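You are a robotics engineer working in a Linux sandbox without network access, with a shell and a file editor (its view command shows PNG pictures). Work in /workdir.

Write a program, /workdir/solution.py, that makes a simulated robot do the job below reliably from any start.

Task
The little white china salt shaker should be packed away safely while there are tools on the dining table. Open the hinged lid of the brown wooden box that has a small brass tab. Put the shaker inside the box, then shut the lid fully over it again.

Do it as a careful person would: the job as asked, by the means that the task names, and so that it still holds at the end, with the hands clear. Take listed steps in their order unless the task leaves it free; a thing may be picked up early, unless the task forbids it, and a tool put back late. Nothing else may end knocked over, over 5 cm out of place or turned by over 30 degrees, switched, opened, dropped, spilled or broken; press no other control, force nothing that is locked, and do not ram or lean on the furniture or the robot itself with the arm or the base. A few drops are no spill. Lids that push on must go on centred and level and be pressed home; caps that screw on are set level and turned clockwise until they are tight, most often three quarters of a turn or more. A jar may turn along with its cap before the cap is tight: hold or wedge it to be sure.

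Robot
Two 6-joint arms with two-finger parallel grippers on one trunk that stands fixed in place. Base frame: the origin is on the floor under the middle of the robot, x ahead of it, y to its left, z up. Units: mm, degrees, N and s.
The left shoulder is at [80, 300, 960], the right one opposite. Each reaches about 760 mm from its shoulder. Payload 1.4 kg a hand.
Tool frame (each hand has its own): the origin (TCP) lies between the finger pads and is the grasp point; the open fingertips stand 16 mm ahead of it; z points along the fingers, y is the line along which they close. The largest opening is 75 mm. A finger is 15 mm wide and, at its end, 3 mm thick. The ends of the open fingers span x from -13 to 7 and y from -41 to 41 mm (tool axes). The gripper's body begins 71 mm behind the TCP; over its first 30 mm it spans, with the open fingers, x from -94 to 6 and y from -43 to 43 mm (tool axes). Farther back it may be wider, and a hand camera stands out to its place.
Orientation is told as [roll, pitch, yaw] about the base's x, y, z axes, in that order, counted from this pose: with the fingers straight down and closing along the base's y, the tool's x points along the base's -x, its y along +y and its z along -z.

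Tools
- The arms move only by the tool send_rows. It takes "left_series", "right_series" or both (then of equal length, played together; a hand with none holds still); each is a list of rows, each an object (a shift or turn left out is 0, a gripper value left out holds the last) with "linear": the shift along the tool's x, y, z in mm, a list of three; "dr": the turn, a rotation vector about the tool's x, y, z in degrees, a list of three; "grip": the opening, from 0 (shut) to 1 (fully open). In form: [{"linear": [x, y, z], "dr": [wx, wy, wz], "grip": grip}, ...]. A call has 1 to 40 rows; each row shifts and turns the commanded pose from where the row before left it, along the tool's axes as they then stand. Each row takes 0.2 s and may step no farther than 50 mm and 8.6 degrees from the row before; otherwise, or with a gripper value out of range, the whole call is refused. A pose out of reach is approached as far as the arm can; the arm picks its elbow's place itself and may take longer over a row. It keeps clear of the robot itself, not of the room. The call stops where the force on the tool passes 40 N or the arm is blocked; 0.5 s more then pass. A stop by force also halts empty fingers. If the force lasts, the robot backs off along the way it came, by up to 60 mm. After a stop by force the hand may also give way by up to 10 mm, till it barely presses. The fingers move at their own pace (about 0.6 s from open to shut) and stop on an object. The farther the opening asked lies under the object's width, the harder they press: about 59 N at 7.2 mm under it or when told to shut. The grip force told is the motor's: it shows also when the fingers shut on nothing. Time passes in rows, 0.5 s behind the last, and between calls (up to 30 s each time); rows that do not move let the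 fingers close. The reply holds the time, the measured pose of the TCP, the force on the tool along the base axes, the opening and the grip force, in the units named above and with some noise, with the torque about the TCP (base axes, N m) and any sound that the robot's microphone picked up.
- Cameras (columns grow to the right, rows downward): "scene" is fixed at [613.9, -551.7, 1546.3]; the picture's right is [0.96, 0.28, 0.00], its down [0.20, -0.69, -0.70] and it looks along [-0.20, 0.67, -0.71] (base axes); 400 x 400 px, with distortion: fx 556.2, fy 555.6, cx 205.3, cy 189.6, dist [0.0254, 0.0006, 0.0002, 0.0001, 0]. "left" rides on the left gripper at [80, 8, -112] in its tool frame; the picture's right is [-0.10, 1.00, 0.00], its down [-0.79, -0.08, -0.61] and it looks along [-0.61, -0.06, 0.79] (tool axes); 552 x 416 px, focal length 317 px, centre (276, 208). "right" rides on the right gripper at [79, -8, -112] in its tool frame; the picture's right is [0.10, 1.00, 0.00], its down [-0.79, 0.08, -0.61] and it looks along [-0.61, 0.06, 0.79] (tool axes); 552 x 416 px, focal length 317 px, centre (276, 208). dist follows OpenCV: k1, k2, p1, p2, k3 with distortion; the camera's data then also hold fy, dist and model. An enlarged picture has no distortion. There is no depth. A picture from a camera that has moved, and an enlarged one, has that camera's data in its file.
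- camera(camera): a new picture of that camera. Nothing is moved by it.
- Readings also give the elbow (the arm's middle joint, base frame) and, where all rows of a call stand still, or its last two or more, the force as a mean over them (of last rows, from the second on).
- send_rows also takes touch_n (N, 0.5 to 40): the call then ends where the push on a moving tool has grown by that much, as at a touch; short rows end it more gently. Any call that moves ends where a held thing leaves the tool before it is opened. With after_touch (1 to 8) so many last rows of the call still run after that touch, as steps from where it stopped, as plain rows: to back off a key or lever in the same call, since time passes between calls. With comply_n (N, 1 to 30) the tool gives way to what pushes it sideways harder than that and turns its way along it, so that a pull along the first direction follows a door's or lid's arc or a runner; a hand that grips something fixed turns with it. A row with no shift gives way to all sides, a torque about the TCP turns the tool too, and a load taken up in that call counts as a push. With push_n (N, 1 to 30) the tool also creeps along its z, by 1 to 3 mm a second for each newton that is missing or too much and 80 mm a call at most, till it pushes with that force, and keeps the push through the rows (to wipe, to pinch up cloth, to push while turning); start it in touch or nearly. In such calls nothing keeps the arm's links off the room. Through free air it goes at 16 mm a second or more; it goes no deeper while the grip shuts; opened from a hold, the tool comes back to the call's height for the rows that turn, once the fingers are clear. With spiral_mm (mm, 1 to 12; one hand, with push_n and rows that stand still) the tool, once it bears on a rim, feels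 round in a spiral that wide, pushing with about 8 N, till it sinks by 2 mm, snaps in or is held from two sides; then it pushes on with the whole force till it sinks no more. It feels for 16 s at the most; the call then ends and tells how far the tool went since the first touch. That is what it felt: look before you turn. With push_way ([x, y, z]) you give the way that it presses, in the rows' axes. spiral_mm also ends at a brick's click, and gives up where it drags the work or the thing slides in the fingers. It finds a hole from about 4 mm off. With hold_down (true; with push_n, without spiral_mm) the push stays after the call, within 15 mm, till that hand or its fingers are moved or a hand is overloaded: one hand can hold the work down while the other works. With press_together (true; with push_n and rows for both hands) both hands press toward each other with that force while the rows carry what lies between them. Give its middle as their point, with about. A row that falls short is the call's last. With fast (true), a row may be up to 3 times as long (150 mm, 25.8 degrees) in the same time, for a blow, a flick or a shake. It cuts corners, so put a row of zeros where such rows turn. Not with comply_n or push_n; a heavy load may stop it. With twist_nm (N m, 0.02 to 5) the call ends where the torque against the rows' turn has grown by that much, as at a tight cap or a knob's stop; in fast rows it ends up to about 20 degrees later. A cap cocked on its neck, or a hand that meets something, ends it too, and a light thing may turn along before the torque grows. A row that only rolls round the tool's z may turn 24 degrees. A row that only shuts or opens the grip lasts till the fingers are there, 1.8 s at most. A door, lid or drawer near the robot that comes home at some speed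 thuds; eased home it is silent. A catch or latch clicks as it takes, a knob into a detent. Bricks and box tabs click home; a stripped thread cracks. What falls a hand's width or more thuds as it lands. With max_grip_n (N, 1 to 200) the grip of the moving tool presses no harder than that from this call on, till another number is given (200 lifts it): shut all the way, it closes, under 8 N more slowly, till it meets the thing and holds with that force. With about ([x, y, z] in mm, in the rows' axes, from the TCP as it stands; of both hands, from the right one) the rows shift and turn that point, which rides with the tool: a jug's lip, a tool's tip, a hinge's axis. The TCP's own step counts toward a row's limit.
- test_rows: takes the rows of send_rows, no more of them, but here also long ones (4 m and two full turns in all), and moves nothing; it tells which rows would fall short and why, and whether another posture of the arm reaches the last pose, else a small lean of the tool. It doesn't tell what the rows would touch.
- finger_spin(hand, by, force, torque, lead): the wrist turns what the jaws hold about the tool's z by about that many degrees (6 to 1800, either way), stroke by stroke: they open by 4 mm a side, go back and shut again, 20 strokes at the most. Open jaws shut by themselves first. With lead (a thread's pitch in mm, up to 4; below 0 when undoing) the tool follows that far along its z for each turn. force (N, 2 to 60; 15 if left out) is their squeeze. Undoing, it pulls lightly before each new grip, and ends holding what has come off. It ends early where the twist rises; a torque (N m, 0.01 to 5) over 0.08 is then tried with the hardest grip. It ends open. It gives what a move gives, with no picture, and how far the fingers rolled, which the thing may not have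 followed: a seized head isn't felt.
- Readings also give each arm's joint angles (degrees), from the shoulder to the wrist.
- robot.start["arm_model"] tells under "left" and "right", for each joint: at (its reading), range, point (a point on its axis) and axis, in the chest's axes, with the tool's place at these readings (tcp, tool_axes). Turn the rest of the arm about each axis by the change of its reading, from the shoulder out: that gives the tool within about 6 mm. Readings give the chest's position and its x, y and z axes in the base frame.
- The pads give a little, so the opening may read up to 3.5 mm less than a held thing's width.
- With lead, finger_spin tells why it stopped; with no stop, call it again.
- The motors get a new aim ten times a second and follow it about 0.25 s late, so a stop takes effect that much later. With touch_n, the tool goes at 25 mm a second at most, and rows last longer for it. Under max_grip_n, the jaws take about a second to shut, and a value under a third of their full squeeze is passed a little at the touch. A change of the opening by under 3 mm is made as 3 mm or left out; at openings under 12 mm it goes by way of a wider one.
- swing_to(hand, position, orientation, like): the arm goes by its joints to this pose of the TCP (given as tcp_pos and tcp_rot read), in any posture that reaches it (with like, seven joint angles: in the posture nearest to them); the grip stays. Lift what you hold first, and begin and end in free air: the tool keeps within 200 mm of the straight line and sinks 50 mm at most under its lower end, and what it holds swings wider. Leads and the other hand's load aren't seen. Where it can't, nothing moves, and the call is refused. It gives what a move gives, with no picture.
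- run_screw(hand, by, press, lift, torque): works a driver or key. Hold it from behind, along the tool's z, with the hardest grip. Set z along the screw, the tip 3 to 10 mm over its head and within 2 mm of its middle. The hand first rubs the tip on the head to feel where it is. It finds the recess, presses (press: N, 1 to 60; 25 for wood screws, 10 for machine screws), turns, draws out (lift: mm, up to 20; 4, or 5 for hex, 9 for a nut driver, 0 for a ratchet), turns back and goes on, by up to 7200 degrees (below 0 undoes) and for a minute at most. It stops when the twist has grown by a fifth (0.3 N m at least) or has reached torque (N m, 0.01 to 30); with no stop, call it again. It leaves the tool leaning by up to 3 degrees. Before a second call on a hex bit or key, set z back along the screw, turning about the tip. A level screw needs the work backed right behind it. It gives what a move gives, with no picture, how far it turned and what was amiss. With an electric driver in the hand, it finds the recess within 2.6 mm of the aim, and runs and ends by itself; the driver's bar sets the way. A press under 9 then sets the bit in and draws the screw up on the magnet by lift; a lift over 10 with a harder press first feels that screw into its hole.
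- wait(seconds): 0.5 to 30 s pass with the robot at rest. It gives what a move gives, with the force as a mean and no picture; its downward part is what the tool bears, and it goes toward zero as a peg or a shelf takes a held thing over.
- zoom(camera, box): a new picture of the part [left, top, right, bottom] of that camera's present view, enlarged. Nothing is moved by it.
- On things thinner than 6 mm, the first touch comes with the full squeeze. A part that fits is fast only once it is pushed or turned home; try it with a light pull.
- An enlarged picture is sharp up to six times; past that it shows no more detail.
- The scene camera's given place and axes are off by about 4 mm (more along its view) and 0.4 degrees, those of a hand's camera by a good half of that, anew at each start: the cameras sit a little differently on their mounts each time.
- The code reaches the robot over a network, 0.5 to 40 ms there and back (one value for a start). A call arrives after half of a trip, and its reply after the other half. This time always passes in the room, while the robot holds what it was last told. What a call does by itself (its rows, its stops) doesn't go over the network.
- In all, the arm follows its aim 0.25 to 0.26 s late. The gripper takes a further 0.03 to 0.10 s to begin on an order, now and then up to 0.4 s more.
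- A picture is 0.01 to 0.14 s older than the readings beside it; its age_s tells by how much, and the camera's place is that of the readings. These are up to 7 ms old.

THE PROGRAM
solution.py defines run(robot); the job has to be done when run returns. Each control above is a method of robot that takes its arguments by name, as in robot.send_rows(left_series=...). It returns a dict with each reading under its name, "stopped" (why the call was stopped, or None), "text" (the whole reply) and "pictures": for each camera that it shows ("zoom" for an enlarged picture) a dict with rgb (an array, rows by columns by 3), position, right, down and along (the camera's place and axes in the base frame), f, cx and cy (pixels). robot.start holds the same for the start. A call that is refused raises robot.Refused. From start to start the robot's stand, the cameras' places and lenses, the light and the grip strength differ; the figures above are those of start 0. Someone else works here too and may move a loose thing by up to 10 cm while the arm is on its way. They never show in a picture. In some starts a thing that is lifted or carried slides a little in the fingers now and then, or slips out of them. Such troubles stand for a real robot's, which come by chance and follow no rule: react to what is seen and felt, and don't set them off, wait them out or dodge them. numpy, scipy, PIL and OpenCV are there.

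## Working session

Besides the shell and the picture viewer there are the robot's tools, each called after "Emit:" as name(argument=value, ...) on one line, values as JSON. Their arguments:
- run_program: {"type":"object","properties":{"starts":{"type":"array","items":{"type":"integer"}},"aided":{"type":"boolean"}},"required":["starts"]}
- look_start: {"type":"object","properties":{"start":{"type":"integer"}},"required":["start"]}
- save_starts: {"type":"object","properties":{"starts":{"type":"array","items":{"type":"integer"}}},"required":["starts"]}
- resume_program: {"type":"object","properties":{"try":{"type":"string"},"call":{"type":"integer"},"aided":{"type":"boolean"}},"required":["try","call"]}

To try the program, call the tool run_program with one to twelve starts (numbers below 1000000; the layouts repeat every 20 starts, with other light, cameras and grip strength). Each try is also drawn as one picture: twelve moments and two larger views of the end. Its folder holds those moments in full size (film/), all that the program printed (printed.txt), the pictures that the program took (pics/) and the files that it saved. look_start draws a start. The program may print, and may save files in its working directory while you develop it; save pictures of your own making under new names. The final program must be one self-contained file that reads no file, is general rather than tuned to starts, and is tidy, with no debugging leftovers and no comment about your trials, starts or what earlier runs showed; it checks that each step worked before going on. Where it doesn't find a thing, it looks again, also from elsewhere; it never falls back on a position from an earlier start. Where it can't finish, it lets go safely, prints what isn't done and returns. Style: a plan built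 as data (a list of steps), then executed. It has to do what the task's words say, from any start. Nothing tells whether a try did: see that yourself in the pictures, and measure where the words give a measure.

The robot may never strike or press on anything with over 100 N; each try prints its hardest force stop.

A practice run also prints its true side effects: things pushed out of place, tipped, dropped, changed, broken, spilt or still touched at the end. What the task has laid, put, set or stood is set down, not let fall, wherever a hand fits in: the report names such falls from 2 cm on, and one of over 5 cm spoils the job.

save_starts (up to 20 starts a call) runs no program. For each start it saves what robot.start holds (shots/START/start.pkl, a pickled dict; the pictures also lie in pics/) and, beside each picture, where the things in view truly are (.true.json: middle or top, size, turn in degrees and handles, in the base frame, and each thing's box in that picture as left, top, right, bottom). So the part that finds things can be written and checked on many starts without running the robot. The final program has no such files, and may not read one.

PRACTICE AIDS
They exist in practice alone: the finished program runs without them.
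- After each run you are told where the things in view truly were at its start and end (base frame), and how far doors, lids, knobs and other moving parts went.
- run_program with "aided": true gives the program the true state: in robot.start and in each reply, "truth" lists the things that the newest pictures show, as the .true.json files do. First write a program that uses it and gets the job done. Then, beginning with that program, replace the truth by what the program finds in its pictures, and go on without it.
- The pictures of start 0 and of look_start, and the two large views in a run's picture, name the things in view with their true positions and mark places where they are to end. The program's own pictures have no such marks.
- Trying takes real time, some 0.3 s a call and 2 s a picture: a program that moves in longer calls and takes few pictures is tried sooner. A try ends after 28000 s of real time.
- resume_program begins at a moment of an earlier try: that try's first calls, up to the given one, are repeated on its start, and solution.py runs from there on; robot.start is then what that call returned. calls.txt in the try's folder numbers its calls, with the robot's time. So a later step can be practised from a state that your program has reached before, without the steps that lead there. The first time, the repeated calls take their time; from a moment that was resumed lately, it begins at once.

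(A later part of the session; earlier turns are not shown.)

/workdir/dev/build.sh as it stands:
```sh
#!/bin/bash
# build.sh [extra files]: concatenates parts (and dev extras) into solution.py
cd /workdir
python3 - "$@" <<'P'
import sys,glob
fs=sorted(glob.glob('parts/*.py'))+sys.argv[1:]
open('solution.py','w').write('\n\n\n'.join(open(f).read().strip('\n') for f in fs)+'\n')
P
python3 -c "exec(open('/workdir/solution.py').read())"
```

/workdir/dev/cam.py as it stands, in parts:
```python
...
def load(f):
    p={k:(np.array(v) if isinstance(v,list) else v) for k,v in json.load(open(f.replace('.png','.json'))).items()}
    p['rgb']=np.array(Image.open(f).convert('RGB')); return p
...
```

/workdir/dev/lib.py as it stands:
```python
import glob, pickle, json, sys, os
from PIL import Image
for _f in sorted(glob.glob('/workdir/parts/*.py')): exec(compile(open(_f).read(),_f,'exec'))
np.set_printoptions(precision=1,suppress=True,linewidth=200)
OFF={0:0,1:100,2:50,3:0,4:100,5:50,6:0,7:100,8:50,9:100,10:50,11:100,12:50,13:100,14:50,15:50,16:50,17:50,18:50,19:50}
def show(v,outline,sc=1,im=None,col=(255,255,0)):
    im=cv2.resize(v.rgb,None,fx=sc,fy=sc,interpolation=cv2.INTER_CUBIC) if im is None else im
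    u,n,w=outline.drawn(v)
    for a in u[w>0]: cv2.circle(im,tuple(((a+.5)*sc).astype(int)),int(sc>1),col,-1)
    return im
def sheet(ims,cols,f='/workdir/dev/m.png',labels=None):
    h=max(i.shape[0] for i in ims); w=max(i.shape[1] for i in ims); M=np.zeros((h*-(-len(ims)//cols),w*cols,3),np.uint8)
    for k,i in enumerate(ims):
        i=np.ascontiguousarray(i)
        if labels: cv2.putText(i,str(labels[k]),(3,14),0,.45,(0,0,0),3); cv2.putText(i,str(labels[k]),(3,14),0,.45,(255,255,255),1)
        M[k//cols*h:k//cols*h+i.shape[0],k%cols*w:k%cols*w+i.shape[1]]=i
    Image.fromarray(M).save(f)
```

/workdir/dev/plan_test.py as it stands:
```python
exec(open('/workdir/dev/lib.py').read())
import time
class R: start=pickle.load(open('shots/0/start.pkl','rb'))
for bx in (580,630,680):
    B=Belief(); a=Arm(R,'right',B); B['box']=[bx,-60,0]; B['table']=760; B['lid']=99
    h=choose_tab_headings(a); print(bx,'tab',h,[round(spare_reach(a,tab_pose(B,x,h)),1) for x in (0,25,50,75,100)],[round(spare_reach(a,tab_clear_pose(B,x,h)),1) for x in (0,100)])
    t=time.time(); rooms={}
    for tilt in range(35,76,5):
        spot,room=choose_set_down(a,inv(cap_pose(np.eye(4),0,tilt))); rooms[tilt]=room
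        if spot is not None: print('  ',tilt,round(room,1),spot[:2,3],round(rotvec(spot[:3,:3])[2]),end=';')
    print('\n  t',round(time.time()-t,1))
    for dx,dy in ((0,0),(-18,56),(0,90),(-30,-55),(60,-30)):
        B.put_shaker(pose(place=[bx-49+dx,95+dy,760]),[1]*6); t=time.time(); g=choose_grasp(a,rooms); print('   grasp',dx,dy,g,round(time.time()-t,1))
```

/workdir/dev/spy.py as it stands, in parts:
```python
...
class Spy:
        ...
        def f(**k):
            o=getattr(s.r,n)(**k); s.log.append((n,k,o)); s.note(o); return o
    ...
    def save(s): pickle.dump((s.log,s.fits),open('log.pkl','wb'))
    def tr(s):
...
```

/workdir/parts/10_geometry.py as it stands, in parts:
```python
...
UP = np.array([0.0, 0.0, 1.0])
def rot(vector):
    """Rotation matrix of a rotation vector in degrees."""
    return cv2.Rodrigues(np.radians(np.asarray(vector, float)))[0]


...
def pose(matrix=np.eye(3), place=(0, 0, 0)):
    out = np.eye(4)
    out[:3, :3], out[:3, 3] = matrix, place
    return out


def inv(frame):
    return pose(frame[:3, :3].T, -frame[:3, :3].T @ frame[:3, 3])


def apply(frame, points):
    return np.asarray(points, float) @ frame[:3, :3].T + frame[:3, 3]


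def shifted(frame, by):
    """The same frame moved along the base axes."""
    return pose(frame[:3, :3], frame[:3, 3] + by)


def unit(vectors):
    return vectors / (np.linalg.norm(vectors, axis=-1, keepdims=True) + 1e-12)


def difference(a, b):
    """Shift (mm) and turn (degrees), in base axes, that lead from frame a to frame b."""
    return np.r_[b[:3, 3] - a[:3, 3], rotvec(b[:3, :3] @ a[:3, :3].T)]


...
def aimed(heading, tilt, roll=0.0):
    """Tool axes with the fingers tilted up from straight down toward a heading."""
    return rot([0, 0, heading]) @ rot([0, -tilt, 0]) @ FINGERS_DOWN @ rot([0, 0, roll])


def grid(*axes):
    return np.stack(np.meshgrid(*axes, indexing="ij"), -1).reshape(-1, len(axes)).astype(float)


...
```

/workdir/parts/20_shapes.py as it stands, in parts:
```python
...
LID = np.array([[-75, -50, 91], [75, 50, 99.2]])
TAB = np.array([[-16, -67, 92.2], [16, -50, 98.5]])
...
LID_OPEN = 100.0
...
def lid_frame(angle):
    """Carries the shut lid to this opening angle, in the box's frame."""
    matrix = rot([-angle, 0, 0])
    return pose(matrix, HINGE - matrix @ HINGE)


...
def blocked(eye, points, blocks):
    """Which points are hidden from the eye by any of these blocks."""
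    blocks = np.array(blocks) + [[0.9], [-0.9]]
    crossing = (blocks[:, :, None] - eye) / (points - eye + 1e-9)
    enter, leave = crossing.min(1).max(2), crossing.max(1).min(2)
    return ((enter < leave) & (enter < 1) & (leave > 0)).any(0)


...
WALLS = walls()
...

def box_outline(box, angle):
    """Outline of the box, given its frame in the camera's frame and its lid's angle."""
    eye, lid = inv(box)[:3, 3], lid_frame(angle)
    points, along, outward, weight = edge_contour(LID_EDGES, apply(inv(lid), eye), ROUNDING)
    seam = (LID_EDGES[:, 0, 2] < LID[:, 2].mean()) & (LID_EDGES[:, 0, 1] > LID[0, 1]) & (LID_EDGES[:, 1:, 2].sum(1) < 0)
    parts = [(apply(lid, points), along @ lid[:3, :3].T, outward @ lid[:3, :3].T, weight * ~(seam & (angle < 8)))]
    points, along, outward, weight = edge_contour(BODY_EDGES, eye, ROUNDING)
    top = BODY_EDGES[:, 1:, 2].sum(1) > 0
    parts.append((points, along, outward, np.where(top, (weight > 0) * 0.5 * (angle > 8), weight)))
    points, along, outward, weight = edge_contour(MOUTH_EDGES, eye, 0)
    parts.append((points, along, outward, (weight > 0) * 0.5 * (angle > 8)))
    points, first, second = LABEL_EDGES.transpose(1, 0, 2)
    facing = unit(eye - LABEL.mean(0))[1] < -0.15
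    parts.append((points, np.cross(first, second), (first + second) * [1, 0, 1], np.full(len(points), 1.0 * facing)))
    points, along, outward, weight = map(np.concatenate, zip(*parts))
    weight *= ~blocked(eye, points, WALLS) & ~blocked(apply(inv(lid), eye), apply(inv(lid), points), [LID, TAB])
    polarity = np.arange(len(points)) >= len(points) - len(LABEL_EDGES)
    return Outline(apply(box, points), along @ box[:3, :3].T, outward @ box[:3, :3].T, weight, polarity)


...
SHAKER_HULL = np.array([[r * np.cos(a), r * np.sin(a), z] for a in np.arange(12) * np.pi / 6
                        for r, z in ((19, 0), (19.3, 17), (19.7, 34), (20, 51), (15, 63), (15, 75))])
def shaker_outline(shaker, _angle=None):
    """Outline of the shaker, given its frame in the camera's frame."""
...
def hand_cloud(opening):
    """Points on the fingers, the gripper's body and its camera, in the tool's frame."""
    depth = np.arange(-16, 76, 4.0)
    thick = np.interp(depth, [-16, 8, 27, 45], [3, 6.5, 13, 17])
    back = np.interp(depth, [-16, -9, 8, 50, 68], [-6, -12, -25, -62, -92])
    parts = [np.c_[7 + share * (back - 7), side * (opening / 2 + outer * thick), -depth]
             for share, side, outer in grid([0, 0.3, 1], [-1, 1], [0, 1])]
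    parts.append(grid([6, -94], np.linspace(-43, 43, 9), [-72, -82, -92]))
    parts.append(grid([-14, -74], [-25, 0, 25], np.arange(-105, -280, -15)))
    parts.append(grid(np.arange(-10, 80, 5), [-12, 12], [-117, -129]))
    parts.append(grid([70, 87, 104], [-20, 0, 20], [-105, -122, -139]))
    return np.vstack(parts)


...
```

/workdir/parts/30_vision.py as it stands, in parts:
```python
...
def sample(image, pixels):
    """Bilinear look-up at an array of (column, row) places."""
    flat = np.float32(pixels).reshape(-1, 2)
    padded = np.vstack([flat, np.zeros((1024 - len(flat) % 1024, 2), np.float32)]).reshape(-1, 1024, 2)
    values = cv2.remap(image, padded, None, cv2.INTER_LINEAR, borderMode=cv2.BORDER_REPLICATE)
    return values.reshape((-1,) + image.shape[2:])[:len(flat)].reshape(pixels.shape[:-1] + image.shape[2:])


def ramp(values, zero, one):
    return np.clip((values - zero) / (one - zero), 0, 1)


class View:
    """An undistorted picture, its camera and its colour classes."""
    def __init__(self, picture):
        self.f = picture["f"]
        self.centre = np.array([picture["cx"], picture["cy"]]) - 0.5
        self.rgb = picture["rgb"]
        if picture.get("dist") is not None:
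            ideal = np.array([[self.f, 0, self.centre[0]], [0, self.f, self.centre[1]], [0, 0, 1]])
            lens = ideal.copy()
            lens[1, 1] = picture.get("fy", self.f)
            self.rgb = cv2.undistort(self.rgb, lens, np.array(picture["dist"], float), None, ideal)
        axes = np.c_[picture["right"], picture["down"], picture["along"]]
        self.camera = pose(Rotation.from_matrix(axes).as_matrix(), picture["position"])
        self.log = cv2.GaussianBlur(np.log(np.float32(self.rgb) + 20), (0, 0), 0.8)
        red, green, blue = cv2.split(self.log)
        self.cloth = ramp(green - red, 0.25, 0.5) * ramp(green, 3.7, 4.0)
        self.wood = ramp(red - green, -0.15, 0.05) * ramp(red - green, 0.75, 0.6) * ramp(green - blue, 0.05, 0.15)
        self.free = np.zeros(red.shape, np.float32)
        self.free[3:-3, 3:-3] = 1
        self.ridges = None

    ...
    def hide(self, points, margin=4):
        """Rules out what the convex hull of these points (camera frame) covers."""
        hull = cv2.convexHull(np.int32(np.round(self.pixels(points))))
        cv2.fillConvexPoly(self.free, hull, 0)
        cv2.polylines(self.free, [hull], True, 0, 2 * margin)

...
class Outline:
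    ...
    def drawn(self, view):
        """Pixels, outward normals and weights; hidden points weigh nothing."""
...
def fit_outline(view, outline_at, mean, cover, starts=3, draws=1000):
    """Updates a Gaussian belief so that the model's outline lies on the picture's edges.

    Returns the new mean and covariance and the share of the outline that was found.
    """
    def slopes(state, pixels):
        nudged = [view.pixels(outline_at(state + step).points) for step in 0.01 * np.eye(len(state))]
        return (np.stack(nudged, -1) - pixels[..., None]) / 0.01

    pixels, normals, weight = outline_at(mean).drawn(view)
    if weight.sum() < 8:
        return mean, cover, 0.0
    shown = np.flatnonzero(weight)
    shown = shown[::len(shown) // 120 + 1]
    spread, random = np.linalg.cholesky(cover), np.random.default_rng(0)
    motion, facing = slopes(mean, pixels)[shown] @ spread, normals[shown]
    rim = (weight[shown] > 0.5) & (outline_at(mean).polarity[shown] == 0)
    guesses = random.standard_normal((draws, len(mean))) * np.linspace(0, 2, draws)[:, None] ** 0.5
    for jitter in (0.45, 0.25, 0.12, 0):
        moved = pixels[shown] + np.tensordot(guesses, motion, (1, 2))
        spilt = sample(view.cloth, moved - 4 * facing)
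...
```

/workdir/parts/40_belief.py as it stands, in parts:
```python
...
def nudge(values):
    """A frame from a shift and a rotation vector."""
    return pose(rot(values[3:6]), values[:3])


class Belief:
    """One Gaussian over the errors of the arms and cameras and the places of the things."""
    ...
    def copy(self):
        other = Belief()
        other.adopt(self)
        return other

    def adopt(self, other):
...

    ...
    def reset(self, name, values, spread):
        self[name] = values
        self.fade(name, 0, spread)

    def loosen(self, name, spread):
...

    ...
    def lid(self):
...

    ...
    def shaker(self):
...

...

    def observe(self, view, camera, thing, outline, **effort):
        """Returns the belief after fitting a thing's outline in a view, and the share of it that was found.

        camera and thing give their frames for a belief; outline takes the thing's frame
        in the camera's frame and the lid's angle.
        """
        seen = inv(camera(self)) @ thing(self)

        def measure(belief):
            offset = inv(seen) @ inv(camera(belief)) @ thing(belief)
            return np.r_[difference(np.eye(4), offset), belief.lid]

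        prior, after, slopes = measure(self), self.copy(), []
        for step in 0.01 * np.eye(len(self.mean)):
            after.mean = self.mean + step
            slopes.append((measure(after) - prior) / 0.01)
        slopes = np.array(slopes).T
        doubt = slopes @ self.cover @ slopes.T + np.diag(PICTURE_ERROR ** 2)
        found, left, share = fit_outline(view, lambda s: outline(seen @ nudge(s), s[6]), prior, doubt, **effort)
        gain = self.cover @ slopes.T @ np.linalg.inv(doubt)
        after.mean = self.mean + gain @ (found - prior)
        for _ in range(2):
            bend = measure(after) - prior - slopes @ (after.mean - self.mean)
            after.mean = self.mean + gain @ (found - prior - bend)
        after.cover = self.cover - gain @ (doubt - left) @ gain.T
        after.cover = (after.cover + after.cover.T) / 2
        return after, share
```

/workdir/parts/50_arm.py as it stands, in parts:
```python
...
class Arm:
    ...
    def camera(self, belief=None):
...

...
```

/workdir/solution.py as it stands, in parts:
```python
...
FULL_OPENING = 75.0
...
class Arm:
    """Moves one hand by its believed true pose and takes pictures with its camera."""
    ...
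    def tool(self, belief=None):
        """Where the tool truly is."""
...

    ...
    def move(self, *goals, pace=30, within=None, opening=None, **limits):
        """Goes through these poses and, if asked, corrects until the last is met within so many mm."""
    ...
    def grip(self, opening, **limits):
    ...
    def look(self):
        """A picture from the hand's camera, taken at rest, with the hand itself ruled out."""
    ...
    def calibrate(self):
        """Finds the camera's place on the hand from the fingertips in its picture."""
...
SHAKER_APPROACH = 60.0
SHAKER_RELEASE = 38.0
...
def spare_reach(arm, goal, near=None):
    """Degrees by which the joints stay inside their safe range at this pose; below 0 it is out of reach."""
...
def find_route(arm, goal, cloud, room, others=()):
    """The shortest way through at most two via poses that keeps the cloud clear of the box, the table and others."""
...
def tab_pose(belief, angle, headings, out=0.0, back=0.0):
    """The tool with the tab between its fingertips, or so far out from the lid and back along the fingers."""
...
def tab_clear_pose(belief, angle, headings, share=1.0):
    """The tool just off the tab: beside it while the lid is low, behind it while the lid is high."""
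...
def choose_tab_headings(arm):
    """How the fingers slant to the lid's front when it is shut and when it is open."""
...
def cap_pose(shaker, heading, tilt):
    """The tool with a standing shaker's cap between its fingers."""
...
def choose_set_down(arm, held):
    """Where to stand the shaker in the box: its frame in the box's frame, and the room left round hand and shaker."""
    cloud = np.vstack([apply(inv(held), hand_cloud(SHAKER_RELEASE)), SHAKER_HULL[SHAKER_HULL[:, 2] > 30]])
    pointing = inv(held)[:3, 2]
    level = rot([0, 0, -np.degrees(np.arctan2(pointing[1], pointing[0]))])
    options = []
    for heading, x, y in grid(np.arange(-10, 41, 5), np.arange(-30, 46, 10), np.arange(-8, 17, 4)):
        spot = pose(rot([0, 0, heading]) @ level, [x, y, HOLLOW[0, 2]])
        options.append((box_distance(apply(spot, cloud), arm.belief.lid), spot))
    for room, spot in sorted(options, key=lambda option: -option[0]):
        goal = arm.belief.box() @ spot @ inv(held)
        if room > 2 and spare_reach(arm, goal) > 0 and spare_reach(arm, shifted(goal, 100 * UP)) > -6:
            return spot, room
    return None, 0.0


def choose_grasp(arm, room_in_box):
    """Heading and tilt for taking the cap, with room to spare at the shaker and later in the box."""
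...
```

View /workdir/dev/m.png

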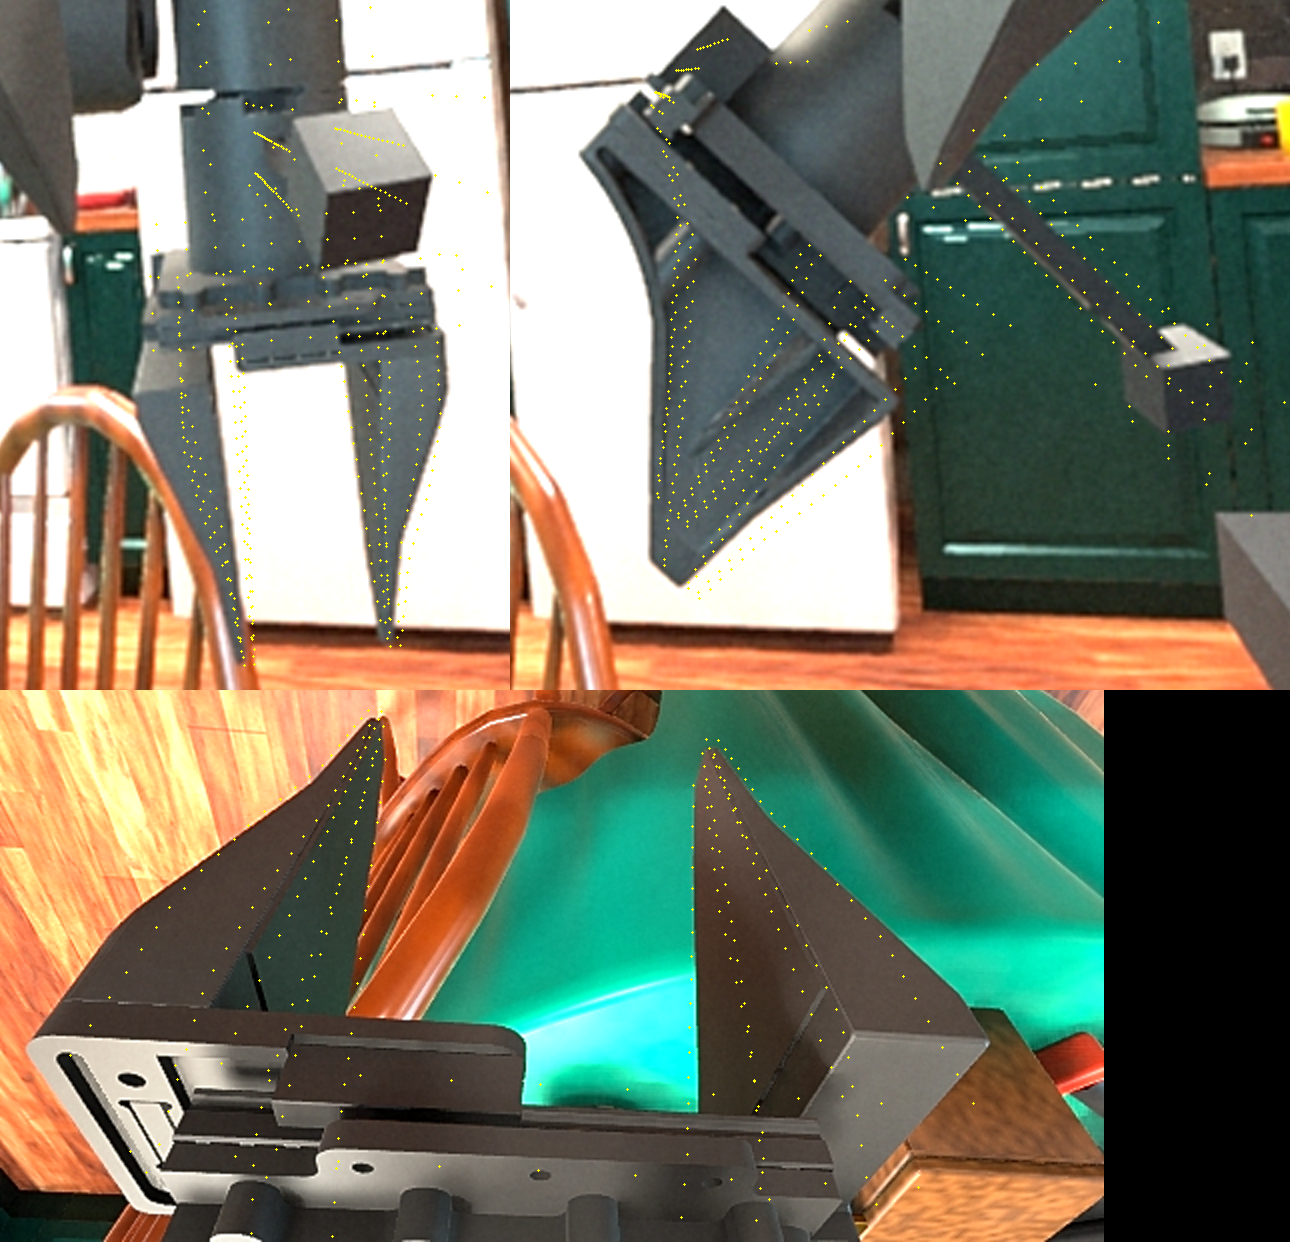

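```bash
cd /workdir && sed -i 's/np.interp(depth, \[-16, 8, 27, 45\], \[3, 6.5, 13, 17\])/np.interp(depth, [-16, 8, 27, 48], [3, 6.5, 13, 19.5])/; s/np.interp(depth, \[-16, -9, 8, 50, 68\], \[-6, -12, -25, -62, -92\])/np.interp(depth, [-16, -9, 8, 42, 60], [-6, -12, -25, -58, -92])/' parts/20_shapes.py && python3 dev/plan_test.py 2>&1 | sed 's/np.float64//g'
cat > parts/45_search.py <<'EOF'
# ---------------------------------------------------------------- searching

SEARCH_AREA = grid(np.arange(250, 1000, 4), np.arange(-550, 550, 4))


def shown_mean(view, camera, image, points):
    """Mean of an image over the last axis of points (base frame), and the share of them that is in sight."""
    local = apply(inv(camera), points)
    pixels = view.pixels(local)
    seen = sample(view.free, pixels) * (local[..., 2] > 30)
    return (sample(image, pixels) * seen).sum(-1) / (seen.sum(-1) + 1e-6), seen.mean(-1)


def best_apart(places, scores, count, apart):
    """Indices of the best scores above 0 whose places lie apart."""
    scores, picks = scores.copy(), []
    while len(picks) < count and len(scores) and scores.max() > 0:
        picks.append(scores.argmax())
        scores[np.linalg.norm(places - places[picks[-1]], axis=1) < apart] = 0
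    return picks


def box_candidates(view, camera, table):
    """Likely (x, y, yaw) of the box: brown all through, with tablecloth round its foot."""
    places = SEARCH_AREA[(SEARCH_AREA % 12 < 4).all(1)]
    places = np.c_[places, np.full(len(places), table)]
    brown, seen = shown_mean(view, camera, view.wood, places[:, None] + grid([-25, 25], [-25, 25], [30, 70]))
    places = places[(brown > 0.6) & (seen > 0.4)]
    if not len(places):
        return []
    inside = grid([-68, -25, 25, 68], [-43, 0, 43], [8, 50, 88])
    ring = np.vstack([grid([-88, 88], [-40, -13, 13, 40], [0]), grid([-65, -33, 0, 33, 65], [-63, 63], [0])])
    sides = np.round(ring / [88, 63, 1] * 0.51)
    rows = []
    for yaw in range(-90, 90, 10):
        turn = rot([0, 0, yaw]).T
        brown, seen = shown_mean(view, camera, view.wood, places[:, None] + inside @ turn)
        green = shown_mean(view, camera, view.cloth, places[:, None] + inside @ turn)[0]
        points = places[:, None] + ring @ turn
        facing = ((camera[:3, 3] - points) * (sides @ turn)).sum(2) > 0
        cloth, shown = shown_mean(view, camera, view.cloth, points[:, :, None])
        around = (cloth * shown * facing).sum(1) / ((shown * facing).sum(1) + 1)
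        rows.append(np.c_[places[:, :2], np.full(len(places), yaw), brown - 2 * green + around + 0.3 * seen - 1.2])
    rows = np.vstack(rows)
    return rows[best_apart(rows[:, :3] * [1, 1, 1.5], rows[:, 3], 3, 45), :3]


def shaker_candidates(view, camera, table):
    """Likely feet of the standing shaker: a pale upright band of its size, with edges down both sides."""
    feet = np.c_[SEARCH_AREA, np.full(len(SEARCH_AREA), table)]
    pale, seen = shown_mean(view, camera, view.pale, feet[:, None] + grid([0], [0], [15, 30, 45]))
    feet = feet[(pale > 0.4) & (seen > 0.3)]
    if not len(feet):
        return []
    toward = unit((camera[:3, 3] - feet) * [1, 1, 0])
    axes = np.stack([toward, np.cross(UP, toward), 0 * toward + UP], 1)

    def mean_at(image, *spans):
        return shown_mean(view, camera, image, feet[:, None] + grid(*spans) @ axes)

    pale, seen = mean_at(view.pale, [10], [-13, 0, 13], [6, 16, 26, 36, 46])
    beside = [mean_at(view.pale, [0], [side], [5, 15, 25, 35, 45])[0] for side in (-25, 25)]
    before = mean_at(view.pale, [27], [-10, 0, 10], [0])[0]
    above = mean_at(view.pale, [0], [-20, 20], [66, 74])[0] + mean_at(view.pale, [-10], [-10, 10], [84, 94])[0]
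    cloth = mean_at(view.cloth, [8, 22], [-27, 27], [0])[0]
    scores = pale - 0.5 * (beside[0] + beside[1]) - 0.3 * (before + above) + 0.3 * (cloth + seen) - 0.5
    return feet[best_apart(feet, scores, 3, 25)]
EOF
python3 - <<'EOF'
s=open('/workdir/parts/30_vision.py').read()
s=s.replace('''        self.free = np.zeros''','''        self.pale = (ramp(np.abs(red - green + 0.03), 0.4, 0.25) * ramp(np.abs(green - blue - 0.05), 0.35, 0.22)
                     * ramp(green, 4.4, 4.7))
        self.free = np.zeros''')
open('/workdir/parts/30_vision.py','w').write(s)
EOF
cat > dev/find_test.py <<'EOF'
exec(open('/workdir/dev/lib.py').read())
import time
ims=[]
for i in range(20):
    s=pickle.load(open(f'shots/{i}/start.pkl','rb')); v=View(s['pictures']['scene']); bx=580+OFF[i]
    t=time.time(); c=box_candidates(v,v.camera,750); t1=time.time(); d=shaker_candidates(v,v.camera,760)
    print(i,[(x-[bx,-60,0]).astype(int).tolist() for x in c],'|',[(x[:2]-[bx-49,95]).astype(int).tolist() for x in d],round(t1-t,2),round(time.time()-t1,2))
EOF
python3 dev/find_test.py
```

```text
580 tab [38, 20] [(5.8), (38.7), (56.7), (59.8), (40.4)] [(5.7), (36.6)]
   35 9.1 [-30.  -4.] 5;   40 9.8 [-20.   0.] 10;   45 8.5 [-20.   0.] 10;   50 8.2 [-10.   4.] 15;   55 8.0 [-10.   4.] 10;   60 5.9 [-10.   8.] 15;   65 4.8 [-10.   0.] 0;   70 4.7 [10.  8.] 10;   75 3.0 [20.  0.] 0;
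  t 1.9
   grasp 0 0 (15, 40) 1.2
   grasp -18 56 (45, 40) 1.5
   grasp 0 90 (45, 50) 1.8
   grasp -30 -55 (-30, 55) 0.8
   grasp 60 -30 (-5, 55) 1.1
630 tab [20, 20] [(9.0), (32.5), (56.1), (54.7), (30.7)] [(8.3), (40.2)]
   35 9.1 [-30.  -4.] 5;   40 9.8 [-20.   0.] 10;   45 8.5 [-20.   0.] 10;   50 8.2 [-10.   4.] 15;   55 8.0 [-10.   4.] 10;   60 5.9 [-10.   8.] 15;   65 4.8 [-10.   0.] 0;   70 4.7 [10.  8.] 10;   75 3.0 [20.  0.] 0;
  t 1.9
   grasp 0 0 (25, 45) 1.4
   grasp -18 56 (40, 50) 1.7
   grasp 0 90 (45, 60) 1.9
   grasp -30 -55 (-20, 55) 0.8
   grasp 60 -30 (-10, 70) 1.2
680 tab [20, 17] [(19.0), (39.9), (56.7), (39.5), (11.3)] [(18.3), (30.4)]
   45 8.0 [-30.   0.] 5;   50 8.2 [-10.   4.] 15;   55 8.0 [-10.   4.] 10;   60 5.9 [-10.   8.] 15;   65 4.8 [-10.   0.] 0;   70 4.7 [10.  8.] 10;   75 3.0 [20.  0.] 0;
  t 3.9
   grasp 0 0 (30, 55) 1.2
   grasp -18 56 (40, 60) 1.5
   grasp 0 90 (40, 75) 1.7
   grasp -30 -55 (-10, 55) 0.8
   grasp 60 -30 (5, 75) 1.1
0 [[10, 14, 0], [94, 530, -90], [-62, 350, -80]] | [[7, 7], [3, 35], [83, -197]] 0.16 0.03
1 [[6, 14, 0], [-42, 446, 40], [-6, 482, 40]] | [[7, 11], [259, 59], [23, 31]] 0.18 0.03
2 [[-4, 2, 0], [-76, 338, -70], [8, 26, -90]] | [[-3, -1], [-19, 19], [-207, -217]] 0.17 0.02
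3 [[-134, 302, 60], [-158, 254, 60], [94, 542, 30]] | [[3, 3], [259, 59], [19, 23]] 0.14 0.05
4 [[-18, 14, 0], [-150, -34, -30], [-18, 14, -50]] | [[-17, 15], [-61, -277], [-37, 39]] 0.2 0.02
5 [[-4, 14, 0], [140, 554, 80], [-160, -82, -80]] | [[1, 7], [241, 131], [-7, 35]] 0.19 0.02
6 [[-2, 14, 0], [-2, 14, 30], [-122, -46, -40]] | [[-1, 19], [-25, 39], [87, 255]] 0.19 0.03
7 [[6, 2, 0], [-198, 278, 50], [-234, 242, 50]] | [[-5, -9], [15, 11], [255, 43]] 0.11 0.03
8 [[-4, 2, 0], [-28, -22, -90], [20, -22, -80]] | [[-3, 7], [209, 43], [217, 67]] 0.17 0.02
9 [[6, -10, 0], [162, -442, -30], [-6, -10, -40]] | [[7, -13], [27, -29], [-133, -149]] 0.15 0.04
10 [[-4, 14, 0], [68, 518, -90], [140, 554, 80]] | [[1, 3], [-3, 31], [237, 107]] 0.17 0.03
11 [[-66, 410, 50], [-102, 374, 50], [-18, 458, 40]] | [[-5, -9], [11, 15], [247, 55]] 0.17 0.04
12 [[-16, 2, 0], [-76, -274, -60], [-124, 314, -50]] | [[-7, 7], [1, -381], [-27, 23]] 0.18 0.02
13 [[-6, 14, 0], [-6, 38, -90], [6, 38, 80]] | [[-9, 23], [-5, 51], [-9, -5]] 0.16 0.03
14 [[8, -10, 0], [236, -454, -20], [356, -454, -20]] | [[1, -5], [177, 199], [17, -25]] 0.18 0.04
15 [[-16, 2, 0], [-64, -274, -60], [-64, -298, 50]] | [[-15, 3], [5, -13], [-39, 19]] 0.16 0.02
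16 [[8, -10, 0], [344, -466, -60], [-16, -22, -90]] | [[5, -1], [373, -361], [13, -25]] 0.17 0.03
17 [[-220, 278, 50], [-184, 314, 50], [-256, 218, 50]] | [[-7, 7], [249, 59], [13, 27]] 0.14 0.05
18 [[-16, 14, 0], [-112, 350, -60], [-16, 14, -50]] | [[-15, 15], [-31, 39], [13, -193]] 0.16 0.02
19 [[8, 14, 0], [-16, 26, -90], [-4, 26, 80]] | [[5, 3], [9, 31], [165, -285]] 0.15 0.03
```

```bash
cd /workdir && python3 - <<'EOF'
s=open('parts/40_belief.py').read()
s=s.replace('''        prior, after, slopes = measure(self), self.copy(), []
        for step in 0.01 * np.eye(len(self.mean)):
            after.mean = self.mean + step
            slopes.append((measure(after) - prior) / 0.01)
        slopes = np.array(slopes).T
''','''        prior, slopes, after = measure(self), self.slopes(measure), self.copy()
''')
s=s.replace('''    def observe(self''','''    def slopes(self, function):
        """How a function of the belief changes with each of its numbers."""
        here, other, columns = function(self), self.copy(), []
        for step in 0.01 * np.eye(len(self.mean)):
            other.mean = self.mean + step
            columns.append((function(other) - here) / 0.01)
        return np.array(columns).T

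    def pin(self, name, camera):
        """Ties a thing's place on the table to its line of sight, however the camera and the table's height err."""
        sight = apply(inv(camera(self)), [*self[name][:2], self.table])

        def crossing(belief):
            frame = camera(belief)
            ray = frame[:3, :3] @ sight
            return (frame[:3, 3] + ray * (belief.table - frame[2, 3]) / ray[2])[:2]

        mix = np.eye(len(self.mean))
        mix[self.at[name][:2]] += self.slopes(crossing)
        self.cover = mix @ self.cover @ mix.T

    def observe(self''')
open('parts/40_belief.py','w').write(s)
s=open('parts/30_vision.py').read()
s=s.replace('''        return mean, cover, 0.0
''','''        return mean, cover, np.nan
''').replace('''    Returns the new mean and covariance and the share of the outline that was found.
''','''    Returns the new mean and covariance and the share of the outline that was found (NaN if none is in sight).
''')
open('parts/30_vision.py','w').write(s)
EOF
cat > parts/70_job.py <<'EOF'
# ---------------------------------------------------------------- the job

TAB_OPENING = 30.0
TAB_CAGE = 12.0
TAB_PLAY = 1.5
STANDING = [4, 4, 0.3, 0.2, 0.2, 0.1]
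CAP = pose(place=[0, 0, 68])

# Where the hand looks from: (heading, tilt, roll) and place.
ROOM_LOOKOUTS = [((25, 20, 0), [400, -170, 1040]), ((0, 25, 0), [400, -230, 1060]), ((45, 25, 0), [420, -60, 1060])]
SHUT_LOOKOUTS = [((25, 75, 90), [-170, -30, 200]), ((22, 82, 90), [-105, -70, 160])]
OPEN_LOOKOUTS = [((22, 38, 0), [-120, -40, 165]), ((35, 45, 0), [-150, 50, 160]), ((5, 35, 0), [-140, -60, 190])]


class Trouble(Exception):
    """A step didn't go as it should."""


def expect(condition, trouble):
    if not condition:
        raise Trouble(trouble)


class Job:
    def __init__(self, robot):
        self.robot, self.belief = robot, Belief()
        self.arm = Arm(robot, "right", self.belief)
        self.rest = self.arm.tool()
        self.held = None
        self.shaker_found = False

    # ---- seeing

    def scene(self, point=None, size=0.0):
        """A picture from the scene camera, enlarged round a point if one is given, and its camera."""
        view = View(self.robot.camera(camera="scene")["pictures"]["scene"])
        if point is not None:
            local = apply(inv(view.camera), point)
            half = size / 2 * view.f / local[2]
            middle = np.clip(view.pixels(local), half, np.array(view.free.shape[::-1]) - half)
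            box = [int(value) for value in (*(middle - half), *(middle + half))]
            view = View(self.robot.zoom(camera="scene", box=box)["pictures"]["zoom"])
        return view, lambda belief: view.camera @ nudge(belief["scene"])

    def try_out(self, guesses, view, camera, thing, outline, enough):
        """Fits each guessed belief to the view and adopts the best if enough of the outline is found."""
        fits = [guess.observe(view, camera, thing, outline) for guess in guesses]
        fits = [fit for fit in fits if fit[1] > enough]
        if fits:
            self.belief.adopt(max(fits, key=lambda fit: fit[1])[0])
        return bool(fits)

    def see_box(self, view, camera):
        """Refines the box and its lid where they are expected."""
        wider = self.belief.copy()
        wider.loosen("box", [5, 5, 3])
        wider.loosen("lid", [6])
        return (self.try_out([self.belief], view, camera, Belief.box, box_outline, 0.5)
                or self.try_out([wider], view, camera, Belief.box, box_outline, 0.6))

    def search_box(self, view, camera, angles):
        """Looks for the box anywhere in the view, its lid near one of these angles."""
        for x, y, yaw in box_candidates(view, camera(self.belief), self.belief.table):
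            guesses = []
            for turn, angle in itertools.product((0, 180), angles):
                guesses.append(self.belief.copy())
                guesses[-1].reset("box", [x, y, yaw + turn], [9, 9, 6])
                guesses[-1].reset("lid", angle, [8 if angle else 0.3])
                guesses[-1].pin("box", camera)
            if self.try_out(guesses, view, camera, Belief.box, box_outline, 0.65):
                return True
        return False

    def shaker_behind_box(self, belief):
        """The shaker's outline without what the box hides."""
        box = inv(belief.shaker()) @ belief.box()

        def outline(shaker, angle):
            whole = shaker_outline(shaker)
            to_box = inv(shaker @ box)
            whole.weight *= ~behind_box(to_box[:3, 3], apply(to_box, whole.points), angle)
            return whole
        return outline

    def see_shaker(self, view, camera, guess=None, enough=0.6):
        guess = guess or self.belief
        return self.try_out([guess], view, camera, Belief.shaker, self.shaker_behind_box(guess), enough)

    def search_shaker(self, view, camera):
        """Looks for the shaker anywhere in the view."""
        for foot in shaker_candidates(view, camera(self.belief), self.belief.table):
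            guess = self.belief.copy()
            guess.put_shaker(pose(place=foot), np.multiply(STANDING, [2, 2, 1, 1, 1, 1]))
            guess.pin("shaker", camera)
            far = np.linalg.norm(foot - view.camera[:3, 3]) > 500
            sight = self.scene(foot + 38 * UP, 170) if far and camera != self.arm.camera else (view, camera)
            if self.see_shaker(*sight, guess, 0.65):
                return True
        return False

    def glance(self):
        """Takes a picture from the hand and refines what it holds and the box by it."""
        view = self.arm.look()
        if self.held is not None:
            seen = inv(self.arm.mount) @ self.held @ CAP
            doubt = np.diag([2, 0.7, 3, 1, 5, 0.1]) ** 2
            fix, _, share = fit_outline(view, lambda s: shaker_outline(seen @ nudge(s) @ inv(CAP)), np.zeros(6), doubt)
            if share > 0.5:
                self.held = self.held @ CAP @ nudge(fix) @ inv(CAP)
            view.hide(apply(inv(self.arm.mount) @ self.held, SHAKER_HULL))
        return view, self.see_box(view, self.arm.camera)

    # ---- moving

    def go(self, *goals, **how):
        free = self.arm.move(*goals, **how)
        if self.held is not None and self.arm.opening < 20:
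            self.held = None
            raise Trouble("the shaker slipped out of the fingers")
        expect(free, "the hand was stopped on its way")

    def travel(self, goal, opening=None, room=22, **how):
        """Goes to a pose round the box and the shaker."""
        cloud, others = hand_cloud(max(opening or 0, self.arm.opening)), []
        if self.held is not None:
            cloud = np.vstack([cloud, apply(self.held, SHAKER_HULL)])
        elif self.shaker_found:
            others = [(self.belief.shaker(), [SHAKER_HULL.min(0), SHAKER_HULL.max(0)])]
        route = find_route(self.arm, goal, cloud, room, others) or find_route(self.arm, goal, cloud, room / 3, others)
        expect(route, "no free way for the hand")
        self.go(*route, opening=opening, **how)

    def lookouts(self, places, opening):
        """Goes to each of these places round the box in turn, as far as they are in reach."""
        for turn, place in places:
            goal = self.belief.box() @ pose(aimed(*turn), place)
            if spare_reach(self.arm, goal) > -3:
                self.travel(goal, opening)
                yield self.glance()

    # ---- steps

    def get_ready(self):
        self.go(shifted(self.rest, [-20, 40, 100]), opening=TAB_OPENING)
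        for opening in (45, 20):
            if self.arm.calibrate():
                return
            self.arm.grip(opening)

    def find_box(self):
        if self.search_box(*self.scene(), [0]):
            return
        for turn, place in ROOM_LOOKOUTS:
            self.go(pose(aimed(*turn), place), opening=FULL_OPENING)
            if self.search_box(self.arm.look(), self.arm.camera, [0]) or self.search_box(*self.scene(), [0]):
                return
        raise Trouble("the box isn't in sight")

    def find_shaker(self):
        self.shaker_found = (self.search_shaker(*self.scene()) or any(
            self.search_shaker(view, self.arm.camera) for view, _ in self.lookouts(OPEN_LOOKOUTS, FULL_OPENING)))
        expect(self.shaker_found, "the shaker isn't in sight")

    def take_tab(self):
        """Closes the fingers loosely round the tab; returns how they slant to the lid."""
        arm, belief = self.arm, self.belief
        sights = self.lookouts(SHUT_LOOKOUTS if belief.lid < 45 else OPEN_LOOKOUTS[:1], TAB_OPENING)
        for view, seen in sights:
            expect(seen or self.search_box(view, arm.camera, [belief.lid]), "the box isn't where it was")
        headings = choose_tab_headings(arm)
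        self.travel(tab_clear_pose(belief, belief.lid, headings), TAB_OPENING, within=3)
        for share in (0.5, 0):
            self.glance()
            self.go(tab_clear_pose(belief, belief.lid, headings, share), pace=6, within=1.5)
        expect(self.glance()[1], "the lid isn't at the fingers")
        self.go(tab_pose(belief, belief.lid, headings), pace=4, within=1.5)
        arm.grip(TAB_CAGE)
        return headings

    def swing_lid(self, goal):
        """Leads the lid by its tab to this angle, following it with the camera, and lets go of it."""
        arm, belief = self.arm, self.belief
        headings = self.take_tab()
        angle, way = belief.lid, np.sign(goal - belief.lid)
        try:
            while abs(goal - angle) > 0.1:
                stride = np.clip(abs(goal - angle) / 2, 7, 14) if abs(angle - belief.lid) > 0.1 else 7
                arc = np.linspace(angle, angle + way * min(stride, abs(goal - angle)), 4)[1:]
                self.go(*[tab_pose(belief, step, headings) for step in arc], pace=12, within=4)
                angle = arc[-1]
                belief.reset("lid", np.clip(angle - way * TAB_PLAY, 0, LID_OPEN), [2.5])
                belief.loosen("box", [0.7, 0.7, 0.5])
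                expect(self.glance()[1] and abs(belief.lid - angle) < 7, "the lid doesn't follow the fingers")
        finally:
            arm.grip(TAB_OPENING)
            angle = np.clip(angle, 0, LID_OPEN)
            arm.move(tab_pose(belief, angle, headings), tab_clear_pose(belief, angle, headings), pace=8)
            belief.loosen("lid", [2])

    def open_lid(self):
        self.swing_lid(LID_OPEN + 1)

    def shut_lid(self):
        self.swing_lid(-4)

    def pick_shaker(self):
        arm, belief = self.arm, self.belief
        rooms = {tilt: choose_set_down(arm, inv(cap_pose(np.eye(4), 0, tilt)))[1] for tilt in range(35, 71, 5)}
        grasp = choose_grasp(arm, rooms)
        expect(grasp, "the shaker is out of reach")
        planned = belief["shaker"][:2]
        for back in (105, 65, 35, 12):
            goal = cap_pose(belief.shaker(), *grasp) @ pose(place=[0, 0, -back])
            if back > 100:
                self.travel(goal, SHAKER_APPROACH)
            else:
                self.go(goal, pace=10, within=3)
            view, _ = self.glance()
            belief.loosen("shaker", [1.5, 1.5, 0, 0, 0, 0])
            seen = self.see_shaker(view, arm.camera) or self.search_shaker(view, arm.camera)
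            if not seen or np.linalg.norm(belief["shaker"][:2] - planned) > 20:
                self.go(goal @ pose(place=[0, 0, min(0, back - 70)]), pace=15)
                if not seen:
                    self.find_shaker()
                raise Trouble("the shaker isn't where it was")
        self.go(cap_pose(belief.shaker(), *grasp), pace=4, within=1.2)
        if self.see_shaker(self.glance()[0], arm.camera):
            self.go(cap_pose(belief.shaker(), *grasp), pace=4, within=1.2)
        arm.grip(0)
        self.held = inv(arm.tool()) @ pose(rot([0, 0, grasp[0]]), belief.shaker()[:3, 3])
        self.glance()
        self.go(shifted(arm.tool(), 20 * UP), pace=10)
        self.glance()

    def put_shaker(self):
        arm, belief = self.arm, self.belief
        spot, _ = choose_set_down(arm, self.held)
        expect(spot is not None, "no room to set the shaker down")

        def above(height):
            return shifted(belief.box() @ spot @ inv(self.held), height * UP)

        self.travel(above(102), room=15, within=3)
        for height in (60, 25, 8):
            self.glance()
            self.go(above(height), pace=8, within=2)
        self.glance()
        self.go(above(-2), pace=3)
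        self.glance()
        arm.grip(SHAKER_RELEASE)
        belief.put_shaker(belief.box() @ spot, STANDING)
        self.held = None
        self.go(shifted(arm.tool(), 50 * UP), pace=8)

    def withdraw(self):
        self.travel(shifted(self.rest, [-20, 40, 100]))

    # ---- checks

    def look_at_box(self):
        return next(self.lookouts(SHUT_LOOKOUTS if self.belief.lid < 45 else OPEN_LOOKOUTS, None))

    def lid_is_open(self):
        return self.look_at_box()[1] and self.belief.lid > 93

    def lid_is_shut(self):
        return self.look_at_box()[1] and self.belief.lid < 1.5

    def shaker_is_held(self):
        return self.held is not None and 24 < self.arm.opening < 42

    def shaker_is_inside(self):
        return self.see_shaker(self.look_at_box()[0], self.arm.camera, enough=0.5)
EOF
cat > parts/80_plan.py <<'EOF'
# ---------------------------------------------------------------- the plan

Step = collections.namedtuple("Step", "name action check redo_from", defaults=(None, None))

PLAN = [
    Step("raise the hand", Job.get_ready),
    Step("find the box", Job.find_box),
    Step("find the shaker", Job.find_shaker),
    Step("open the lid", Job.open_lid, Job.lid_is_open),
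    Step("pick up the shaker", Job.pick_shaker, Job.shaker_is_held),
    Step("stand the shaker in the box", Job.put_shaker, Job.shaker_is_inside, "pick up the shaker"),
    Step("shut the lid", Job.shut_lid, Job.lid_is_shut),
    Step("withdraw the hand", Job.withdraw),
]
TRIES = 3


def run(robot):
    job, names = Job(robot), [step.name for step in PLAN]
    at, failures = 0, collections.Counter()
    while at < len(PLAN):
        step = PLAN[at]
        try:
            step.action(job)
            expect(step.check is None or step.check(job), "its check failed")
            at += 1
        except Trouble as trouble:
            print(f"{step.name}: {trouble}")
            failures[step.name] += 1
            if failures[step.name] >= TRIES or step.redo_from:
                print("Not done:", ", ".join(names[at:]))
                return
            at = names.index(step.redo_from or step.name)
    print("Done: the shaker is in the box and the lid is shut.")
EOF
sed -i '1s/^/import collections\n/' parts/10_geometry.py
python3 - <<'EOF'
s=open('/workdir/parts/20_shapes.py').read()
s=s.replace('''    weight *= ~blocked(eye, points, WALLS) & ~blocked(apply(inv(lid), eye), apply(inv(lid), points), [LID, TAB])
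''','''    weight *= ~behind_box(eye, points, angle)
''').replace('''def box_outline(box, angle):''','''def behind_box(eye, points, angle):
    """Which points (box frame) the box or its lid hides from the eye."""
    to_lid = inv(lid_frame(angle))
    return blocked(eye, points, WALLS) | blocked(apply(to_lid, eye), apply(to_lid, points), [LID, TAB])


def box_outline(box, angle):''')
open('/workdir/parts/20_shapes.py','w').write(s)
EOF
cat > dev/trace.py <<'EOF'
# dev only: logs every fit and move to trace.txt / log.pkl
import time as _time, traceback as _tb, sys as _sys
_run=run; _fit=fit_outline; _View=View; _S={}
class View(_View):
    def __init__(s,p): _View.__init__(s,p); s.idx=len(_S['spy'].log)-1 if 'spy' in _S else 0
def _w(*a): _S['f'].write(' '.join(str(x) for x in a)+'\n'); _S['f'].flush()
def fit_outline(view,outline_at,mean,cover,**k):
    r=_fit(view,outline_at,mean,cover,**k); spy=_S['spy']
    names=[f.name for f in _tb.extract_stack()[:-1] if f.name in('calibrate','see_box','search_box','see_shaker','search_shaker','glance','see_held','search_lying')]
    o=outline_at(r[0]); u,n,w=o.drawn(view); tag='/'.join(names[-2:] if names[-1]=='see_shaker' and len(names)>1 and names[-2].startswith('search') else names[-1:])
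    spy.fits.append((tag,view.idx,u[w>0].astype(np.float32),r[2],w.sum()))
    _w(f'  fit{len(spy.fits)-1} {tag} sh {r[2]:.2f} n{w.sum():.0f} d',(r[0]-mean)[:6],f'lid {r[0][6]:.1f}' if 'box' in tag else '',spy.tr())
    return r
_play=Arm.play
def _p(s,goals,pace,opening=None,**k):
    r=_play(s,goals,pace,opening,**k); e=difference(s.tool(),goals[-1])
    if pace>4 or not r: _w(f' mv{len(_S["spy"].log)-1} {s.side[0]} n{len(goals)}',s.tool()[:3,3],'e',e[:3],'F',s.force,f'w{s.opening}','' if r else 'STOP '+str(_S['spy'].last['stopped']))
    return r
Arm.play=_p
_grip=Arm.grip
def _g(s,o,**k): _grip(s,o,**k); _w(f' grip{len(_S["spy"].log)-1} {o} -> {s.opening}')
Arm.grip=_g
def _wrap(f,name):
    def g(job,*a):
        _w('==',name,f'{_time.time()-_S["t"]:.0f}s'); _S['job']=job
        try: return f(job,*a)
        except Trouble as t: _w('TROUBLE',t); raise
    return g
PLAN=[s._replace(action=_wrap(s.action,s.name),check=s.check and _wrap(s.check,'check')) for s in PLAN]
for _n in ('choose_grasp','choose_tab_headings'):
    def _m(f,n=_n):
        def g(*a,**k): r=f(*a,**k); _w(' ',n,r); return r
        return g
    globals()[_n]=_m(globals()[_n])
def run(robot):
    _S['f']=open('trace.txt','w'); _S['t']=_time.time(); spy=_S['spy']=Spy(robot)
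    try: _run(spy)
    finally: _w('END',f'{_time.time()-_S["t"]:.0f}s'); spy.save()
EOF
cat > dev/fits.py <<'EOF'
# fits.py run_dir fit_numbers... : sheet of fitted outlines
exec(open('/workdir/dev/lib.py').read())
log,fits=pickle.load(open(glob.glob('/workdir/runs/'+sys.argv[1]+'*/log.pkl')[0],'rb'))
ims=[];lab=[]
for k in sys.argv[2:]:
    if k[0]=='c': ims.append(View(list(log[int(k[1:])][2]['pictures'].values())[0]).rgb.copy()); lab.append(k); continue
    tag,i,u,sh,n=fits[int(k)]; im=View(list(log[i][2]['pictures'].values())[0]).rgb.copy()
    for a in u: cv2.circle(im,tuple((a+.5).astype(int)),1 if len(u)<150 else 0,(255,255,0),-1)
    ims.append(im); lab.append(f'{k} {tag} {sh:.2f}')
sheet(ims,min(3,len(ims)) if len(ims)!=4 else 2,labels=lab)
EOF
dev/build.sh dev/spy.py dev/trace.py
```

```text
(no output)
```

Emit:
run_program(starts=[5], aided=true)

```text
start 5: the program ran to its end; ended at 203 s after 182 calls; force stops 0; side effects: none; picture: runs/011_start5/film.png
truly, at the start (base frame, mm): recipe box lid middle [630.0, -62.0, 855.0], turned to -0.0 degrees (shut 0.0, open 100.0); salt shaker middle [581.0, 95.0, 797.0], turned -90.0 degrees; recipe box middle [630.0, -60.0, 805.0], turned 0.0 degrees; tape measure middle [652.0, 250.0, 784.0], turned -28.0 degrees; rolled socks middle [708.0, -219.0, 784.0]; claw hammer middle [681.0, 168.0, 774.0], turned -124.0 degrees; driver battery release button middle [691.0, 80.0, 780.0], slid to -0.0 (shut 0.0, open 3.0); impact driver middle [741.0, 106.0, 893.0], turned 28.0 degrees; driver trigger middle [761.0, 117.0, 901.0], slid to -0.0 (shut 0.0, open 7.0); driver battery middle [742.0, 107.0, 785.0], turned 28.0 degrees; driver bit middle [808.0, 142.0, 947.0], turned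 to 0.0 degrees (shut 0.0, open 360.0)
truly, at the end (base frame, mm): recipe box lid middle [630.0, -61.0, 855.0], turned to -0.0 degrees (shut 0.0, open 100.0); salt shaker middle [605.0, -56.0, 803.0], turned -89.0 degrees; recipe box middle [630.0, -60.0, 805.0], turned 0.0 degrees; rolled socks middle [708.0, -219.0, 784.0]; tape measure middle [652.0, 250.0, 784.0], turned -28.0 degrees; driver battery release button middle [691.0, 80.0, 780.0], slid to -0.0 (shut 0.0, open 3.0); impact driver middle [741.0, 106.0, 893.0], turned 28.0 degrees; claw hammer middle [681.0, 168.0, 774.0], turned -124.0 degrees; driver trigger middle [761.0, 117.0, 901.0], slid to -0.0 (shut 0.0, open 7.0); driver battery middle [742.0, 107.0, 785.0], turned 28.0 degrees; driver bit middle [808.0, 142.0, 947.0], turned to 0.0 degrees (shut 0.0, open 360.0); fruit punch jug middle [949.0, -147.0, 905.0], turned -115.0 degrees; lid middle [949.0, -147.0, 1042.0], turned -115.0 degrees; packet of screws middle [825.0, 174.0, 787.0]
truly, parts that move: recipe box lid turns from 0 (shut) to 100 (open) degrees: -0 at the start, -0 to 99.3 on the way, -0 at the end; driver battery release button slides from 0 (shut) to 3 (open) mm: -0 at the start, -0 to -0 on the way, -0 at the end; driver trigger slides from 0 (shut) to 7 (open) mm: -0 at the start, -0 to -0 on the way, -0 at the end; driver bit turns from 0 (shut) to 360 (open) degrees: 0 at the start, 0 to 0 on the way, 0 at the end
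   !! None ['heard: thud']
shut the lid: the lid doesn't follow the fingers
shut the lid: the box isn't where it was
shut the lid: the box isn't where it was
Not done: shut the lid, withdraw the hand
```

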